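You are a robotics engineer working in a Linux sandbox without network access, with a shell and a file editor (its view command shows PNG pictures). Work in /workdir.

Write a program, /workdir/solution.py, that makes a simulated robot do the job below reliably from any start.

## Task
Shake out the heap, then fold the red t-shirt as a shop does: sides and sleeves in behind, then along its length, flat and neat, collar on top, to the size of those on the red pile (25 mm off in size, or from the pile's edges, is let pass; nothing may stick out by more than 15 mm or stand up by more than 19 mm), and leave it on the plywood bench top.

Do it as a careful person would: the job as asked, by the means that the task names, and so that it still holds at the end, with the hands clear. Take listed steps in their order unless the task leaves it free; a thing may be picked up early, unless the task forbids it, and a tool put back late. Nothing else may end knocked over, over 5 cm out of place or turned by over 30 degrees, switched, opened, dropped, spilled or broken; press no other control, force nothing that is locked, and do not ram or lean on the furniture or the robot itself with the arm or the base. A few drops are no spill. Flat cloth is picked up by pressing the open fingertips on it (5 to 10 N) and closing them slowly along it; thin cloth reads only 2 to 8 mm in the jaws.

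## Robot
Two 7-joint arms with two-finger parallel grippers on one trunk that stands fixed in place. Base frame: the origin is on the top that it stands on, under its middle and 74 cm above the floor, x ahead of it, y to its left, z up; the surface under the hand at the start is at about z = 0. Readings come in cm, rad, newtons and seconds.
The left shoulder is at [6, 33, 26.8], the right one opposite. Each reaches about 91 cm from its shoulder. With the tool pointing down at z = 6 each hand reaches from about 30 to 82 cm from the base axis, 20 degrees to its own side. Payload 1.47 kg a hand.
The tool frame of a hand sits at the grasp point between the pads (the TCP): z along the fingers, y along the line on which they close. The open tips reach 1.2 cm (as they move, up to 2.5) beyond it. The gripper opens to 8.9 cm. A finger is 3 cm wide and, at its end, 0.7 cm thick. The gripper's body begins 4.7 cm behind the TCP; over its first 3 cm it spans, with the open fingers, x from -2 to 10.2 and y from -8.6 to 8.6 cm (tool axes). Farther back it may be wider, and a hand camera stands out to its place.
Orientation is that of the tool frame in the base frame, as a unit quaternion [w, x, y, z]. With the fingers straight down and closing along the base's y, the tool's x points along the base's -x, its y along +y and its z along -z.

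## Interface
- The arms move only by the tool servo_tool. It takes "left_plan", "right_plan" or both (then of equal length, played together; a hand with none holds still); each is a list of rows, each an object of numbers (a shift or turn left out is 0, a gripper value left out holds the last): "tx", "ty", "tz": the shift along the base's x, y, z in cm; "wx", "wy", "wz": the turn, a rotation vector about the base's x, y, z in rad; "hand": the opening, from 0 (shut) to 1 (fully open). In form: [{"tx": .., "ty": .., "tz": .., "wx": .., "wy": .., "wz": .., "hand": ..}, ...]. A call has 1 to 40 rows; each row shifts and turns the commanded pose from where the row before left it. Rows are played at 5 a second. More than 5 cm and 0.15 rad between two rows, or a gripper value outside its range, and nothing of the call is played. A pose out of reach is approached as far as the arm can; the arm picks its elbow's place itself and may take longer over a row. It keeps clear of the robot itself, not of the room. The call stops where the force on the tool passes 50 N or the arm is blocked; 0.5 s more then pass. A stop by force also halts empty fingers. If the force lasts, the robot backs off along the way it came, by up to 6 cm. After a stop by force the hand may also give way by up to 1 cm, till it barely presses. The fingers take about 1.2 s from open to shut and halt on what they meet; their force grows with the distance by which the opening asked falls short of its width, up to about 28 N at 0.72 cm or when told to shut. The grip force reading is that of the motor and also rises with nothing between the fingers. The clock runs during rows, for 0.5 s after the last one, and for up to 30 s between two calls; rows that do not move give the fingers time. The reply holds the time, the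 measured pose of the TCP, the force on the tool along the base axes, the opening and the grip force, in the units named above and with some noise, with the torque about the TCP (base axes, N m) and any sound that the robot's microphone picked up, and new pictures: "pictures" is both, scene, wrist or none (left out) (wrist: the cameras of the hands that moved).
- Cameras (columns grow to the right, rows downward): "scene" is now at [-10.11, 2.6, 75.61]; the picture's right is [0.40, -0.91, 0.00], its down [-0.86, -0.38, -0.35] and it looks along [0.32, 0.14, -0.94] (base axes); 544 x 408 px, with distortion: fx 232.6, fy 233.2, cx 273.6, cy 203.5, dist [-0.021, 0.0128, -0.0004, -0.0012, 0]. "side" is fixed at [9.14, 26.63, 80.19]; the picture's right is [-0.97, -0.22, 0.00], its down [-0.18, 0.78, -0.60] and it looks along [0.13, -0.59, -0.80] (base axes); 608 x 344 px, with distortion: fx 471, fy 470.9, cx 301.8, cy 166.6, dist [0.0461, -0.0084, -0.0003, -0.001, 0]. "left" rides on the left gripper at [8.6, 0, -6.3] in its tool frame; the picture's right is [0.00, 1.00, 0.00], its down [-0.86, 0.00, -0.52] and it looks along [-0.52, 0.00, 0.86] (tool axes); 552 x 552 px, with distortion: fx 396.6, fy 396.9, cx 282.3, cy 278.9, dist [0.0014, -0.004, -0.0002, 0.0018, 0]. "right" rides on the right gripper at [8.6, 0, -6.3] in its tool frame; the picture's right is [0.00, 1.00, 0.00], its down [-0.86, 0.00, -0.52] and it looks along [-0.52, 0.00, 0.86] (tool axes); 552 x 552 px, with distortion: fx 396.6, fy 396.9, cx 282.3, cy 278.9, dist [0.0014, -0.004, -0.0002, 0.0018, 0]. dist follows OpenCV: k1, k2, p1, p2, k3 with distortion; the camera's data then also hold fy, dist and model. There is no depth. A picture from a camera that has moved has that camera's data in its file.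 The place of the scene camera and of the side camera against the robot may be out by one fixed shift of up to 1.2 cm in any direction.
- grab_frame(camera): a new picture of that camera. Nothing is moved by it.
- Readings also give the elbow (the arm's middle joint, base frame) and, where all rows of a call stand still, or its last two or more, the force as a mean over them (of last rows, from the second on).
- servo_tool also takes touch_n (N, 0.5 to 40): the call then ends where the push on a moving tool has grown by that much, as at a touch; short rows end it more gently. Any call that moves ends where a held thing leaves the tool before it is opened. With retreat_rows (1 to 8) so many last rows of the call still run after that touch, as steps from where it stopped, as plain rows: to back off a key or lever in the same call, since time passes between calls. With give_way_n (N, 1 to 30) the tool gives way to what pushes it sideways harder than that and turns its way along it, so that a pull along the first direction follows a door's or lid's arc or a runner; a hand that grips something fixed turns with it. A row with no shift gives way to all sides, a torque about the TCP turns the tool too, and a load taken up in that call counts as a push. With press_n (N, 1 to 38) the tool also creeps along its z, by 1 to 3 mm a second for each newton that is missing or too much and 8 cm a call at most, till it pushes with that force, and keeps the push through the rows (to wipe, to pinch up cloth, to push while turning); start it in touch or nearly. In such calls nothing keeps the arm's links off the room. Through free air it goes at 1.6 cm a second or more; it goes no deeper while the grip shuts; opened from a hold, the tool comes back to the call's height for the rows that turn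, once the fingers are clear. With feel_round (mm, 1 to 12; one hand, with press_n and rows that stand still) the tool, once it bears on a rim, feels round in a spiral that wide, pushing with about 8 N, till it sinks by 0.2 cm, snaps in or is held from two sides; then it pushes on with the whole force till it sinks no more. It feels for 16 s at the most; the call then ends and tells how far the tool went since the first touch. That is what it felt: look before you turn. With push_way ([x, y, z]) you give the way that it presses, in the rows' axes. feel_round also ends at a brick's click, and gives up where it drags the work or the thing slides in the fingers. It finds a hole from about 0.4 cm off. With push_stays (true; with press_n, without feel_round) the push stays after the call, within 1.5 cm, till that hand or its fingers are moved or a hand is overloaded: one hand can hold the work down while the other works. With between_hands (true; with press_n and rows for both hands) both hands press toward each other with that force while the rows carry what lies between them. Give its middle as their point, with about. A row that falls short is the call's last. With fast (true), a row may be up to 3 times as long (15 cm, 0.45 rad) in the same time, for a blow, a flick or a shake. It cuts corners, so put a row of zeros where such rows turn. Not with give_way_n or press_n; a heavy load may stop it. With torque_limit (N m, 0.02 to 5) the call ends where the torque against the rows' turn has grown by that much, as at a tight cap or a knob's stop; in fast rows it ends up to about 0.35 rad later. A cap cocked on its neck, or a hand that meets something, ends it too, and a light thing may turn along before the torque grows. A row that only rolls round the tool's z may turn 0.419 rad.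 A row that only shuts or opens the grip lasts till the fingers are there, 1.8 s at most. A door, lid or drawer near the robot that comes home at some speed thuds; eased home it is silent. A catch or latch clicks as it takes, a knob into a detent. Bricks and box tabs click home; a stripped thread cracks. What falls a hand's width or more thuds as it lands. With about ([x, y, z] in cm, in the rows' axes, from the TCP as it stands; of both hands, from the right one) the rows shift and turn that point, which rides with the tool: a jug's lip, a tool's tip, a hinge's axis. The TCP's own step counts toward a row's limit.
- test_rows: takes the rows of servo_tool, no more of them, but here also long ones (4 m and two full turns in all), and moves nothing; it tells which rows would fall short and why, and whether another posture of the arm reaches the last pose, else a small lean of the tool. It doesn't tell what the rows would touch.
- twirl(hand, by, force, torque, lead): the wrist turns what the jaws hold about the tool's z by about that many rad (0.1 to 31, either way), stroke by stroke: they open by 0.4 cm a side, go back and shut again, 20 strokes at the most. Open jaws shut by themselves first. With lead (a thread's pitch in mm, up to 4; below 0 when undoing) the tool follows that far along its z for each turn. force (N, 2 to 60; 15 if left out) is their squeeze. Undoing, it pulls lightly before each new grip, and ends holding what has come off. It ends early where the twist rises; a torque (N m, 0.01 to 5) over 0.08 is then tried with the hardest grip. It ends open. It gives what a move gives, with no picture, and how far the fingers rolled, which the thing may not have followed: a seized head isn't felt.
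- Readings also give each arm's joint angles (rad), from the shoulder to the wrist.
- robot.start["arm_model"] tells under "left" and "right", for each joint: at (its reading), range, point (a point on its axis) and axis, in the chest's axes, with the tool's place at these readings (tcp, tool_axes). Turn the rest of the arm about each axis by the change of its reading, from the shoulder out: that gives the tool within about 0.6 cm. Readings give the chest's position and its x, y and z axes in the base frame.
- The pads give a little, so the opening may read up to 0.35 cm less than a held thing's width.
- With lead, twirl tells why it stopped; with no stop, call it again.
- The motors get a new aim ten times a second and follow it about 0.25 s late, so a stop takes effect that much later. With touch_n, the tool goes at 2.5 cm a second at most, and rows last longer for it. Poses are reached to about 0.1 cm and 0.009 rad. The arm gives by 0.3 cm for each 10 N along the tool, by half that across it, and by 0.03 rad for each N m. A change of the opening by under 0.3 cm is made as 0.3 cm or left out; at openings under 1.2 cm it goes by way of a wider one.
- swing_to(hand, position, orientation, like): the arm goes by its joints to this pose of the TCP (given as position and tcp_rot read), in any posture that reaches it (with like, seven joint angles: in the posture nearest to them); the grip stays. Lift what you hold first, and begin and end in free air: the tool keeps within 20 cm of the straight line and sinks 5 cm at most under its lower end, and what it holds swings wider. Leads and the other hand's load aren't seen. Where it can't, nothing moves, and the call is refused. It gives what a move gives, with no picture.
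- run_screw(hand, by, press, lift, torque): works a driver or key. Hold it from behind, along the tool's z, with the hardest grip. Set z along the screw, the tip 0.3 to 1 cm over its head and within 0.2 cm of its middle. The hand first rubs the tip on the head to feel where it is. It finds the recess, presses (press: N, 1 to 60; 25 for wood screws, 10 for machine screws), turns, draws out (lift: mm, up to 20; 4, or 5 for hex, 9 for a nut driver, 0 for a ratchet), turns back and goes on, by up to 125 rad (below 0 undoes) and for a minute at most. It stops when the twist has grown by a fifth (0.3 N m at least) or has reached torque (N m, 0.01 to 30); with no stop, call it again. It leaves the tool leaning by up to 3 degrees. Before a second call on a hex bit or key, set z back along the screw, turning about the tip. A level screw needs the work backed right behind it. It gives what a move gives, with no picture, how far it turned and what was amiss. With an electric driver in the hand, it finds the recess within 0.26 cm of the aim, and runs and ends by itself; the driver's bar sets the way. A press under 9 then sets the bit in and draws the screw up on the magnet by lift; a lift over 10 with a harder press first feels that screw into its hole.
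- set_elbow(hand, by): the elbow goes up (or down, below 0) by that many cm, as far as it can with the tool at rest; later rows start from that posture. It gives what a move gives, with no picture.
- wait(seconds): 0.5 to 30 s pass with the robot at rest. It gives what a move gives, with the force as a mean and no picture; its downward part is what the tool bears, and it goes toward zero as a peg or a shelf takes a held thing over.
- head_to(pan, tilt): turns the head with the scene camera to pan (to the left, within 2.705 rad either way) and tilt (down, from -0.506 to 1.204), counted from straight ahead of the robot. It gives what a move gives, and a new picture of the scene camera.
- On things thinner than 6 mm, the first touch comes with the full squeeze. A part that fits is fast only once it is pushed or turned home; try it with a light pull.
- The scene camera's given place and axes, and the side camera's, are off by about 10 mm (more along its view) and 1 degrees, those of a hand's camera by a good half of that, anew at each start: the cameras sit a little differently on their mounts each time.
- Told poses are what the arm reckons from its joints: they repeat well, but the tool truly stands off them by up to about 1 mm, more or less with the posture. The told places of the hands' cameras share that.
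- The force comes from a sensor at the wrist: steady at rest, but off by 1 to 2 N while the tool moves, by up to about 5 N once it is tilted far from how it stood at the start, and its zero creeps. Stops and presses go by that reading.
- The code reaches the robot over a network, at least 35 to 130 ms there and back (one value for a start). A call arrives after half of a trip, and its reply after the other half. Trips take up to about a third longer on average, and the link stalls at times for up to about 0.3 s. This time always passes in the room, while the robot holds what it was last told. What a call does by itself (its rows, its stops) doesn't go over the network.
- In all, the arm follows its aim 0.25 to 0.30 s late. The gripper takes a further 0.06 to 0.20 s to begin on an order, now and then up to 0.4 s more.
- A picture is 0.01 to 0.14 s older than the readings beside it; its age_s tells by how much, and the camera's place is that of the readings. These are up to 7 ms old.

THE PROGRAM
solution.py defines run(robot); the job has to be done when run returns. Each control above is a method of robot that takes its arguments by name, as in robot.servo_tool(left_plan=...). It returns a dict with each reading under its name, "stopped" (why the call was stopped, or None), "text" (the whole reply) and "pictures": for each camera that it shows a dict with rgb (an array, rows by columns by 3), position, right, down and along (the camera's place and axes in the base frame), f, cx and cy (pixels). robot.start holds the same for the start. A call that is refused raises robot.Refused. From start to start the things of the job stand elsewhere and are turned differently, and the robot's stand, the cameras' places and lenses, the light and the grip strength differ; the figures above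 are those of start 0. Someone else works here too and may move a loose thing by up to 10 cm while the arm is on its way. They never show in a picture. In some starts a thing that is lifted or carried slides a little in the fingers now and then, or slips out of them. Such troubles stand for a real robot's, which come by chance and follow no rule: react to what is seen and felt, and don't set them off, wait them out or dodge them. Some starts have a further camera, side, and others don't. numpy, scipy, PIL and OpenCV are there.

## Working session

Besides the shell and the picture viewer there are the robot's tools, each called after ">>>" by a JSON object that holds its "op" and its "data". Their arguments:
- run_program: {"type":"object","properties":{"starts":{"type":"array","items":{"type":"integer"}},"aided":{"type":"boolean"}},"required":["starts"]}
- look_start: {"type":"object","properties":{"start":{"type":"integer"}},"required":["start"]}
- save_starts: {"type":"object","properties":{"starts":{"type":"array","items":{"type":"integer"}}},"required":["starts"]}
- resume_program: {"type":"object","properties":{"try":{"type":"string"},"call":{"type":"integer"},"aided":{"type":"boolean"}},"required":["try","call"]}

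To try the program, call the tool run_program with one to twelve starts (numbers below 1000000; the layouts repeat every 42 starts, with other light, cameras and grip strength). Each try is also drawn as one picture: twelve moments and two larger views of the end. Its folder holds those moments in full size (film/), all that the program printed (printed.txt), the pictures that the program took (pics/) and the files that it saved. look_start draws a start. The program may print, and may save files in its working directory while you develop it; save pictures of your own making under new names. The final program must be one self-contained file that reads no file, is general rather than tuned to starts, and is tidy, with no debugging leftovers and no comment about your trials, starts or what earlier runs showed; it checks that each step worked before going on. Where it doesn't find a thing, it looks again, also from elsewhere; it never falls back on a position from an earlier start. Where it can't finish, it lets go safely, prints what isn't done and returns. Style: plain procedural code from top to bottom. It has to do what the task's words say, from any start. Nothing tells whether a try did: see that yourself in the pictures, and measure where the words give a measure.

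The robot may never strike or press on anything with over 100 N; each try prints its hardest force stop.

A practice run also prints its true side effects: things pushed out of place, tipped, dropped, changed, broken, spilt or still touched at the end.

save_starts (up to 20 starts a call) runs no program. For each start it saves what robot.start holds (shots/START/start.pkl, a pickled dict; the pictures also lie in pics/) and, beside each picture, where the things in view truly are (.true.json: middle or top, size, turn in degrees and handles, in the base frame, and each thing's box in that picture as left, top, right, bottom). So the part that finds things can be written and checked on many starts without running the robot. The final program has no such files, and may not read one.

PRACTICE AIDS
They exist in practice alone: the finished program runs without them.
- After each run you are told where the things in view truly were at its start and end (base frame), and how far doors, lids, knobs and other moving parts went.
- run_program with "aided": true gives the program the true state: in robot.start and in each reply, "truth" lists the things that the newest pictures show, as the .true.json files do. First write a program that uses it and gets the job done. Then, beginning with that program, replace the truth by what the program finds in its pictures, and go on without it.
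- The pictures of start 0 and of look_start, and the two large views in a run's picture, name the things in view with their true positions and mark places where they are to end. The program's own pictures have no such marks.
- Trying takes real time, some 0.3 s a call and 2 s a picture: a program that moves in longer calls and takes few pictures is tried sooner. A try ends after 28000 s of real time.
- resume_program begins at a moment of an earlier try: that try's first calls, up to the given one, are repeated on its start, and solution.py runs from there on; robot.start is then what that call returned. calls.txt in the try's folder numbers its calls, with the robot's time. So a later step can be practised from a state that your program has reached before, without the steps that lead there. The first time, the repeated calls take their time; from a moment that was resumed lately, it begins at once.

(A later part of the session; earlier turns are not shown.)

```bash
cd /workdir; for s in 7 9 12 20 30; do echo == $s; grep -A4 -E "draw_taut" runs/028_start$s/log.txt | grep -vE "^--|yawed|T \[" | sed -E 's/ q \[.*tilt/ tilt/' | cut -c1-150 | head -24; done
```

```text
== 7
#33 [  944 cpu 5.0] 99.1 9rows draw_taut<shake<shake_out   
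    l [41.56, 21.03, 60.18] F [0.4, -0.1, -0.4] w 0.69/24.6 tilt 26
    r [41.38, -21.08, 59.65] F [0.3, 0.1, -0.8] w 0.85/23.6 tilt 26
#34 [  987 cpu 5.0] 102.0 37rows draw_taut<shake<shake_out stopped in row 12 (right hand): the force on the tool changed by as much as was asked; the 
    l [41.59, 25.81, 60.1] F [0.5, -1.7, -0.7] w 0.71/24.8 tilt 26
    r [41.42, -25.98, 59.69] F [0.4, 1.7, -0.7] w 0.85/24.1 tilt 26
  length 52.9
#35 [ 1035 cpu 5.6] 105.1 9rows carry<shake<shake_out   
#43 [ 1501 cpu 7.5] 146.2 8rows draw_taut<shake<shake_out   
    l [41.72, 29.3, 60.14] F [0.2, -0.2, -0.4] w 0.32/27.8 tilt 26
    r [41.57, -29.35, 60.02] F [0.5, 0.7, -1.0] w 0.23/18.3 tilt 26
#44 [ 1554 cpu 7.6] 151.2 20rows draw_taut<shake<shake_out stopped in row 20 (left hand): the force on the tool changed by as much as was asked; the c
    l [41.77, 39.16, 60.2] F [-0.2, -2.1, -0.6] w 0.32/27.9 tilt 26
    r [41.58, -39.3, 59.9] F [0.7, 2.8, -0.9] w 0.23/18.1 tilt 26
  length 79.9
#45 [ 1594 cpu 8.1] 154.1 8rows carry<shake<shake_out   
#56 [ 2267 cpu 10.1] 201.1 13rows draw_taut<spread<fold_shirt   
    l [39.33, 25.58, 64.29] F [0.4, -0.9, -0.3] w 0.28/17.0 tilt 20
    r [39.46, -27.41, 63.44] F [-0.4, 0.4, -0.3] w 0.39/20.9 tilt 39
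#57 [ 2286 cpu 10.2] 202.8 13rows draw_taut<spread<fold_shirt stopped in row 6 (left hand): the force on the tool changed by as much as was asked; the
    l [39.33, 27.28, 64.3] F [-0.3, -2.3, -1.0] w 0.28/17.7 tilt 20
    r [39.57, -29.14, 63.43] F [-0.1, 2.0, -0.5] w 0.39/21.3 tilt 39
  length 55.3
#58 [ 2325 cpu 10.8] 205.9 10rows carry<spread<fold_shirt   
== 9
#34 [  973 cpu 4.9] 103.6 8rows draw_taut<shake<shake_out   
    l [41.64, 26.46, 60.19] F [0.1, 0.5, -0.9] w 0.4/27.9 tilt 26
    r [41.59, -26.5, 59.86] F [0.5, -0.2, -1.4] w 0.36/24.8 tilt 26
#35 [ 1033 cpu 5.0] 108.8 26rows draw_taut<shake<shake_out stopped in row 23 (right hand): the force on the tool changed by as much as was asked; the 
    l [41.72, 36.49, 60.08] F [-0.2, -1.3, -0.9] w 0.4/28.1 tilt 26
    r [41.65, -36.45, 59.81] F [0.1, 1.2, -0.8] w 0.36/24.7 tilt 26
  length 74.4
#36 [ 1068 cpu 5.6] 111.6 8rows carry<shake<shake_out   
#45 [ 1504 cpu 7.8] 152.2 8rows draw_taut<shake<shake_out   
    l [41.83, 29.25, 60.03] F [0.0, -0.1, -1.1] w 0.36/27.9 tilt 26
    r [41.63, -29.26, 59.8] F [0.5, 0.3, -1.2] w 0.48/6.6 tilt 26
#46 [ 1561 cpu 7.8] 156.2 20rows draw_taut<shake<shake_out stopped in row 17 (left hand): the force on the tool changed by as much as was asked; the c
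    l [41.77, 36.66, 60.12] F [0.6, -2.1, -1.1] w 0.36/27.6 tilt 26
    r [41.71, -36.72, 59.89] F [-0.1, 2.0, -1.2] w 0.53/7.1 tilt 26
  length 74.9
#47 [ 1600 cpu 8.4] 159.0 8rows carry<shake<shake_out   
#57 [ 2286 cpu 10.3] 205.5 10rows draw_taut<spread<fold_shirt   
    l [39.26, 25.31, 64.16] F [-0.3, 0.4, -1.5] w 0.24/27.6 tilt 26
    r [39.29, -26.65, 63.99] F [0.0, -0.3, -0.2] w 0.2/27.7 tilt 20
#58 [ 2320 cpu 10.3] 208.7 13rows draw_taut<spread<fold_shirt   
    l [39.25, 31.5, 64.18] F [-0.5, -0.5, -1.0] w 0.24/27.2 tilt 26
    r [39.37, -32.87, 63.96] F [-0.5, 0.5, -0.3] w 0.2/27.4 tilt 20
  length 64.5
#59 [ 2355 cpu 10.9] 211.6 8rows carry<spread<fold_shirt   
== 12
#33 [  965 cpu 5.1] 106.5 9rows draw_taut<shake<shake_out   
    l [41.61, 20.85, 60.16] F [0.6, 0.0, -0.8] w 0.45/27.8 tilt 26
    r [41.34, -20.96, 59.77] F [0.4, 0.6, -0.5] w 0.39/27.6 tilt 26
#34 [ 1002 cpu 5.2] 109.8 37rows draw_taut<shake<shake_out stopped in row 14 (left hand): the force on the tool changed by as much as was asked; the c
    l [41.59, 26.59, 60.11] F [0.3, -1.3, 0.1] w 0.45/27.5 tilt 26
    r [41.28, -26.6, 59.77] F [0.3, 1.6, -0.4] w 0.39/27.6 tilt 26
  length 54.2
#35 [ 1041 cpu 5.7] 113.2 7rows carry<shake<shake_out   
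#43 [ 1535 cpu 7.8] 155.6 9rows draw_taut<shake<shake_out   
    l [41.91, 27.17, 60.34] F [0.3, 0.0, -0.4] w 0.39/28.0 tilt 13
    r [41.64, -26.46, 59.76] F [0.6, 0.2, -0.7] w 0.72/19.6 tilt 26
#44 [ 1587 cpu 7.8] 159.7 26rows draw_taut<shake<shake_out stopped in row 17 (left hand): the force on the tool changed by as much as was asked; the c
    l [41.99, 34.7, 60.34] F [0.0, -1.3, -0.9] w 0.39/28.0 tilt 13
    r [41.63, -34.12, 59.78] F [0.2, 1.7, -0.3] w 0.72/19.5 tilt 26
  length 69.4
#45 [ 1633 cpu 8.4] 162.7 9rows carry<shake<shake_out   
#54 [ 2175 cpu 10.4] 197.2 8rows draw_taut<shake<shake_out   
    l [41.95, 22.82, 60.31] F [0.6, 0.0, -0.4] w 0.39/27.9 tilt 13
    r [41.5, -22.28, 59.7] F [0.9, 0.2, -0.6] w 0.45/27.7 tilt 26
#55 [ 2268 cpu 10.5] 201.8 35rows draw_taut<shake<shake_out stopped in row 20 (left hand): the force on the tool changed by as much as was asked; the 
    l [42.03, 31.75, 60.3] F [0.0, -1.4, -0.4] w 0.39/27.6 tilt 13
    r [41.49, -31.09, 59.75] F [0.6, 1.3, -0.6] w 0.45/27.9 tilt 26
  length 63.2
#56 [ 2314 cpu 11.2] 204.9 9rows carry<shake<shake_out   
== 20
#34 [  906 cpu 5.1] 106.5 9rows draw_taut<shake<shake_out   
    l [41.95, 24.51, 60.23] F [0.2, -0.8, -1.1] w 0.44/27.6 tilt 13
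    r [41.75, -23.9, 59.75] F [-0.4, -0.7, -1.3] w 0.36/28.0 tilt 20
#35 [  964 cpu 5.2] 111.9 32rows draw_taut<shake<shake_out stopped in row 24 (right hand): the force on the tool changed by as much as was asked; the 
    l [41.99, 35.41, 60.28] F [-0.3, -2.2, -0.8] w 0.44/28.0 tilt 13
    r [41.75, -34.77, 59.89] F [-0.4, 1.8, -0.6] w 0.36/27.9 tilt 20
  length 70.4
#36 [  999 cpu 5.8] 115.1 10rows carry<shake<shake_out   
#55 [ 2054 cpu 10.4] 194.3 8rows draw_taut<shake<shake_out   
    l [41.61, 21.14, 60.02] F [-0.2, -0.6, -1.0] w 0.44/27.7 tilt 20
    r [41.73, -21.31, 60.25] F [-0.2, -0.1, -0.8] w 0.31/26.2 tilt 20
#56 [ 2116 cpu 10.5] 198.2 37rows draw_taut<shake<shake_out stopped in row 17 (left hand): the force on the tool changed by as much as was asked; the 
    l [41.59, 28.4, 59.99] F [-0.4, -2.3, -0.9] w 0.44/27.4 tilt 20
    r [41.74, -28.6, 60.29] F [-0.3, 2.0, -0.8] w 0.31/25.2 tilt 20
  length 57.4
#57 [ 2158 cpu 11.1] 201.4 10rows carry<shake<shake_out   
#65 [ 2644 cpu 13.5] 237.1 9rows draw_taut<shake<shake_out   
    l [41.92, 23.4, 60.41] F [-0.2, -0.9, -0.5] w 0.36/28.1 tilt 13
    r [41.52, -22.89, 59.89] F [-0.1, 0.0, -0.7] w 0.39/27.8 tilt 26
#66 [ 2695 cpu 13.6] 240.7 34rows draw_taut<shake<shake_out stopped in row 15 (right hand): the force on the tool changed by as much as was asked; the
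    l [41.94, 29.7, 60.31] F [0.1, -1.9, -0.5] w 0.36/28.0 tilt 13
    r [41.53, -29.19, 59.85] F [-0.5, 2.0, -1.2] w 0.39/28.1 tilt 26
  length 59.3
#67 [ 2747 cpu 14.3] 244.5 9rows carry<shake<shake_out   
== 30
#34 [  930 cpu 4.9] 99.2 8rows draw_taut<shake<shake_out   
    l [41.61, 20.98, 60.15] F [-0.3, -0.2, -0.9] w 0.64/16.8 tilt 26
    r [41.57, -21.23, 59.76] F [-0.6, 0.5, -0.3] w 0.64/14.4 tilt 26
#35 [  976 cpu 5.0] 102.7 37rows draw_taut<shake<shake_out stopped in row 14 (right hand): the force on the tool changed by as much as was asked; the 
    l [41.64, 27.13, 60.19] F [0.0, -2.0, -0.5] w 0.64/17.9 tilt 26
    r [41.53, -27.24, 59.76] F [-0.4, 2.1, 0.0] w 0.64/14.8 tilt 26
  length 55.4
#36 [ 1018 cpu 5.6] 106.0 7rows carry<shake<shake_out   
#44 [ 1436 cpu 7.6] 144.3 9rows draw_taut<shake<shake_out   
    l [41.71, 25.31, 59.89] F [0.1, -0.6, -0.6] w 0.4/22.2 tilt 20
    r [41.92, -25.8, 60.35] F [-0.4, 0.0, 0.3] w 0.35/27.3 tilt 13
#45 [ 1488 cpu 7.6] 149.0 29rows draw_taut<shake<shake_out stopped in row 20 (right hand): the force on the tool changed by as much as was asked; the 
    l [41.75, 34.22, 59.89] F [0.3, -1.6, -1.1] w 0.4/22.3 tilt 20
    r [41.95, -34.86, 60.4] F [-0.2, 1.8, -0.5] w 0.4/28.1 tilt 13
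  length 69.4
#46 [ 1530 cpu 8.2] 152.1 10rows carry<shake<shake_out   
#54 [ 2058 cpu 10.1] 189.3 8rows draw_taut<shake<shake_out   
    l [41.7, 28.24, 60.09] F [0.0, -0.7, -1.0] w 0.29/27.8 tilt 26
    r [41.62, -28.4, 59.89] F [-1.3, 1.1, 0.3] w 0.4/20.5 tilt 25
#55 [ 2115 cpu 10.1] 193.0 22rows draw_taut<shake<shake_out stopped in row 16 (right hand): the force on the tool changed by as much as was asked; the
    l [41.68, 35.04, 60.1] F [-0.2, -2.3, -1.0] w 0.29/27.7 tilt 26
    r [41.66, -35.05, 59.94] F [-1.0, 2.8, 0.1] w 0.4/20.7 tilt 25
  length 71.6
#56 [ 2156 cpu 10.8] 195.8 8rows carry<shake<shake_out   
```

```bash
cd /workdir; cat dev/sim/cl.py; cat dev/flow.py | head -40
```

```text
"""my own rough model of the t-shirt (numpy XPBD on a grid), cm units"""
import numpy as np, cv2
CUT = np.array([0, 24.2j, 40 + 24.3j, 38.2 + 28.8j, 50 + 37j, 62 + 21.4j, 67.2 + 10j, 68.7 + 8.2j, 67.1 + 5.5j, 66.4])
POLY=np.r_[CUT,CUT[-2:0:-1].conj()]
H=2.2
U=np.arange(0,69,H); V=np.arange(-17,18)*H
OWN=U[:,None]+1j*V
_p=np.c_[POLY.real,POLY.imag].astype(np.float32)
MASK=np.array([[cv2.pointPolygonTest(_p,(float(z.real),float(z.imag)),True)>-0.9 for z in r] for r in OWN])
class Cloth:
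    def __init__(s,B,bend=300,shear=3e5,drag=0.035,lin=0.3,mu=0.6,dt=1/1500,visc=25):
        s.B=B; s.x=np.zeros((3,)+OWN.shape+(B,),np.float32); s.v=s.x*0; s.w=np.repeat(MASK[...,None],B,-1).astype(np.float32)
        s.dt=dt; s.drag=np.float32(drag); s.lin=np.float32(lin); s.mu=mu; s.pins=[]; s.cons=[]
        n,m=OWN.shape
        def add(di,dj,k,period):
            for c in range(period):
                if di:
                    a=(slice(c,n-di,period),slice(max(0,-dj),m-max(0,dj))); b=(slice(c+di,n,period),slice(max(0,dj),m+min(0,dj)))
                else:
                    a=(slice(None),slice(c,m-dj,period)); b=(slice(None),slice(c+dj,m,period))
                ok=(MASK[a]&MASK[b])[...,None].astype(np.float32)
                s.cons.append(((slice(None),)+a,(slice(None),)+b,ok*np.float32(1/(2+1/(k*dt*dt))),np.float32(H*np.hypot(di,dj))))
        add(1,0,1e7,2); add(0,1,1e7,2); add(1,1,shear,2); add(1,-1,shear,2)
        s.bend=np.float32(bend)
        s.mi=(MASK[:-2]&MASK[1:-1]&MASK[2:])[...,None].astype(np.float32); s.mj=(MASK[:,:-2]&MASK[:,1:-1]&MASK[:,2:])[...,None].astype(np.float32)
        s.mc=(MASK[:-1,:-1]&MASK[1:,1:]&MASK[:-1,1:]&MASK[1:,:-1])[...,None].astype(np.float32)
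        s.far=73.; s.k=0; s.visc=visc; s.e0=(MASK[1:]&MASK[:-1])[...,None].astype(np.float32); s.e1=(MASK[:,1:]&MASK[:,:-1])[...,None].astype(np.float32)
    def place(s,f):
        for b in range(s.B): s.x[...,b]=np.moveaxis(f(OWN,b),-1,0)
    def node(s,own):
        return np.unravel_index(np.where(MASK,abs(OWN-own),99).argmin(),OWN.shape)
    def step(s,pins):
        x,v,dt=s.x,s.v,s.dt
        a=np.zeros_like(x)
        c=(x[:,:-2]-2*x[:,1:-1]+x[:,2:])*s.mi*s.bend; a[:,:-2]-=c; a[:,1:-1]+=2*c; a[:,2:]-=c
        c=(x[:,:,:-2]-2*x[:,:,1:-1]+x[:,:,2:])*s.mj*s.bend; a[:,:,:-2]-=c; a[:,:,1:-1]+=2*c; a[:,:,2:]-=c
        if s.k%6==0:
            n=np.cross(x[:,1:,1:]-x[:,:-1,:-1],x[:,:-1,1:]-x[:,1:,:-1],axis=0); n/=np.sqrt((n*n).sum(0))+1e-6
            vn=((v[:,1:,1:]+v[:,:-1,:-1]+v[:,:-1,1:]+v[:,1:,:-1])*n).sum(0)/4
            f=-s.drag*abs(vn)*vn*n*s.mc/4; s.air=np.zeros_like(x)
            s.air[:,1:,1:]+=f; s.air[:,:-1,:-1]+=f; s.air[:,:-1,1:]+=f; s.air[:,1:,:-1]+=f
            s.air[:,1:]-=(d:=(v[:,1:]-v[:,:-1])*s.e0*s.visc); s.air[:,:-1]+=d
            s.air[:,:,1:]-=(d:=(v[:,:,1:]-v[:,:,:-1])*s.e1*s.visc); s.air[:,:,:-1]+=d
        s.k+=1
        a+=s.air-s.lin*v; a[2]-=981
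        v+=dt*a*s.w; old=x.copy(); x+=dt*v
        for _ in range(1):
            for i,j,b,p in pins: x[:,i,j,b]=p
            for A,Bb,g,L in s.cons:
                d=x[Bb]-x[A]; d*=g*(1-L/(np.sqrt((d*d).sum(0))+1e-6)); x[A]+=d; x[Bb]-=d
        for i,j,b,p in pins: x[:,i,j,b]=p
        pen=np.maximum(-x[2],0); x[2]+=pen
        d=x[:2]-old[:2]; x[:2]-=d*np.minimum(1,s.mu*pen/(np.sqrt((d*d).sum(0))+1e-9))
        np.minimum(x[0],s.far,out=x[0])
        s.v=(x-old)/dt
def draw(x,view,size=300,centre=(40,0,30),scale=3.2):
    """x (3,n,m); view: 'top','front','side'"""
    R={'top':[[0,-1,0],[-1,0,0],[0,0,1]],'front':[[0,-1,0],[0,0,-1],[-1,0,0]],'side':[[1,0,0],[0,0,-1],[0,-1,0]]}[view]
    q=np.einsum('ab,bij->ija',np.array(R,float),x-np.array(centre)[:,None,None])
    ok=MASK[:-1,:-1]&MASK[1:,1:]&MASK[:-1,1:]&MASK[1:,:-1]
    quads=np.stack([q[:-1,:-1],q[1:,:-1],q[1:,1:],q[:-1,1:]],2)[ok]
    n=np.cross(quads[:,2]-quads[:,0],quads[:,3]-quads[:,1]); n/=np.linalg.norm(n,axis=1,keepdims=True)+1e-9
    im=np.full((size,size,3),60,np.uint8)
    for k in np.argsort(quads[:,:,2].mean(1)):
        sh=0.35+0.65*abs(n[k]@[0.4,0.4,0.82]); col=np.array([80,80,240] if n[k,2]<0 else [240,160,80])*sh
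        cv2.fillConvexPoly(im,((quads[k,:,:2]*scale+size/2)*16).astype(np.int32),col.tolist(),cv2.LINE_AA,4)
    return im
def sheet(ims,cols,out='/workdir/dev/t.png'):
    h,w=ims[0].shape[:2]; o=np.zeros(((len(ims)+cols-1)//cols*h,cols*w,3),np.uint8)
    for k,im in enumerate(ims): o[k//cols*h:k//cols*h+h,k%cols*w:k%cols*w+w]=im
    cv2.imwrite(out,o)
def label(im,t):
    cv2.putText(im,str(t),(3,14),0,0.45,(0,255,255),1); return im
def play(c,grips,keys,shots=()):
    """grips[b]=(own,own); keys[b]=[(t,p0,p1),...] linear in between, smoothed; shots: times -> list of x copies"""
    T=max(k[-1][0] for k in keys); ts=np.arange(0,T,c.dt); paths=[]
    for b in range(c.B):
        t=[k[0] for k in keys[b]]; P=np.array([np.r_[k[1],k[2]] for k in keys[b]],float)
        p=np.stack([np.interp(ts,t,P[:,i]) for i in range(6)],1)
        n=int(0.2/c.dt)|1; p=cv2.blur(p,(1,n),borderType=cv2.BORDER_REPLICATE); paths.append(p)
    nodes=[[c.node(g) if g is not None else None for g in gs] for gs in grips]; out=[]; shots=list(shots)
    for k,t in enumerate(ts):
        c.step([(*nd,b,paths[b][k,3*h:3*h+3]) for b in range(c.B) for h,nd in enumerate(nodes[b]) if nd is not None])
        if shots and t>=shots[0]: shots.pop(0); out.append(c.x.copy())
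    return out+[c.x.copy()]

UP=np.array([0,0,1.]); AHEAD=np.array([1.,0,0])
def hang_init(c,grips,p0,p1,flap=1,seed=0):
    a,b=[OWN[c.node(g)] for g in grips]; e=(b-a)/abs(b-a)
    s=(OWN-a)/e; sg=-np.sign((((34+0j)-a)/e).imag)
    d=np.subtract(p1,p0); h=s.imag*sg
    X=np.array(p0)+s.real[...,None]*d/abs(b-a)-abs(h)[...,None]*UP+flap*np.sqrt(np.maximum(h,0))[...,None]*0.6*AHEAD+np.random.default_rng(seed).normal(0,0.1,h.shape+(3,))
    X[...,2]=np.maximum(X[...,2],0); return X
def lv(s,x,z,y=0): return (x,y+s/2,z),(x,y-s/2,z)
def timed(stops,speed=35):
    """stops: (span,x,z[,seconds]) -> keys"""
    t=0; keys=[]
    for k,st in enumerate(stops):
        if k: t+=st[3] if len(st)>3 else 0.2*(int(np.hypot(st[1]-stops[k-1][1],st[2]-stops[k-1][2])/speed*5)+1)
        keys.append((t,*lv(*st[:3])))
    return keys
PARAMS=dict(bend=[150,600,150,600,300],drag=[0,0.035,0.1,0,0.035],lin=[0.7,0.3,0.3,3,1.5])
def trial(g,stops,shots=(),flap=-1,params=PARAMS,far=73.):
    B=len(params['bend']); c=Cloth(B,**params); c.far=far
    keys=timed(stops); c.place(lambda z,b:hang_init(c,g,*keys[0][1:],flap,b))
    return c,play(c,[g]*B,[keys]*B,shots)
def length(g):
    f=lambda own: OWN[np.unravel_index(np.where(MASK,abs(OWN-own),99).argmin(),OWN.shape)]
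    return abs(f(g[0])-f(g[1]))
def topv(x,t='',size=240):
    im=draw(x,'top',size,(42,0,0),size/90)
    for xx in (20,60): cv2.line(im,(0,int(size/2-(xx-42)*size/90)),(12,int(size/2-(xx-42)*size/90)),(0,255,0),1)
    return label(im,t)
"""python3 dev/flow.py RUN 'starts' : one line per event"""
import sys,re
for s in sys.argv[2].split():
    print('=====',s); last=''; out=[]; L=open(f'/workdir/runs/{sys.argv[1]}_start{s}/log.txt').read().splitlines()
    n=t=''
    for i,l in enumerate(L):
        m=re.match(r'#(\d+) \[ *(\d+) cpu [\d.]+\] ([\d.]+) (\S+) ?(\S*) ?(.*)',l)
        if m:
            n,real,t,rows,tag,rest=m.groups(); t=round(float(t))
            if rows=='6rows' and tag.startswith('pinch'):
                g=[re.search(r'^    (.) .* w ([\d.]+)/([\d.]+)',x) for x in L[i+1:i+3]]
                out.append(f"#{n}@{t} {tag.split('<')[-1] if 'take_tr' not in tag else tag.split('<')[2]}"[:60].replace('fold_shirt',tag.split('<')[1])+' '+' '.join(f'{x[1]}{x[2]}/{float(x[3]):.0f}' for x in g if x))
            if 'stopped' in rest and 'as much as' not in rest: out.append(f'\n  #{n}@{t} !!! {tag} {rest[:75]}')
        elif l.startswith('  grip'): out.append('g:'+' '.join(l.split()[2:]))
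        elif l.startswith('  length ') and 'fold' not in l: out.append('L'+l.split()[1])
        elif l.startswith('  cuts'): out.append(f'\n  #{n}@{t} cuts '+l[7:60]+'\n  ')
        elif l.startswith('  shoulders'): out.append(l.strip())
        elif l.startswith('  spread'): out.append(f'\n  #{n}@{t} spread '+re.sub(r'hem \[.*\] ','',l[l.index('fits'):])+'\n  ')
        elif l.startswith('  measured'): out.append(f'\n  #{n}@{t} measured '+re.sub(r"(\.\d\d)\d+",r"\1",l[l.index("'length"):l.index('spreads')].replace("'",''))+'\n  ')
        elif l.startswith('  relief'): out.append(l.strip())
        elif l.startswith('MISHAP'): out.append(f'\n  @{t} '+l[:90]+'\n  ')
    print('  '+re.sub(r'\n\s*\n','\n',' '.join(out)), '\n  end',t,'real',real)
```

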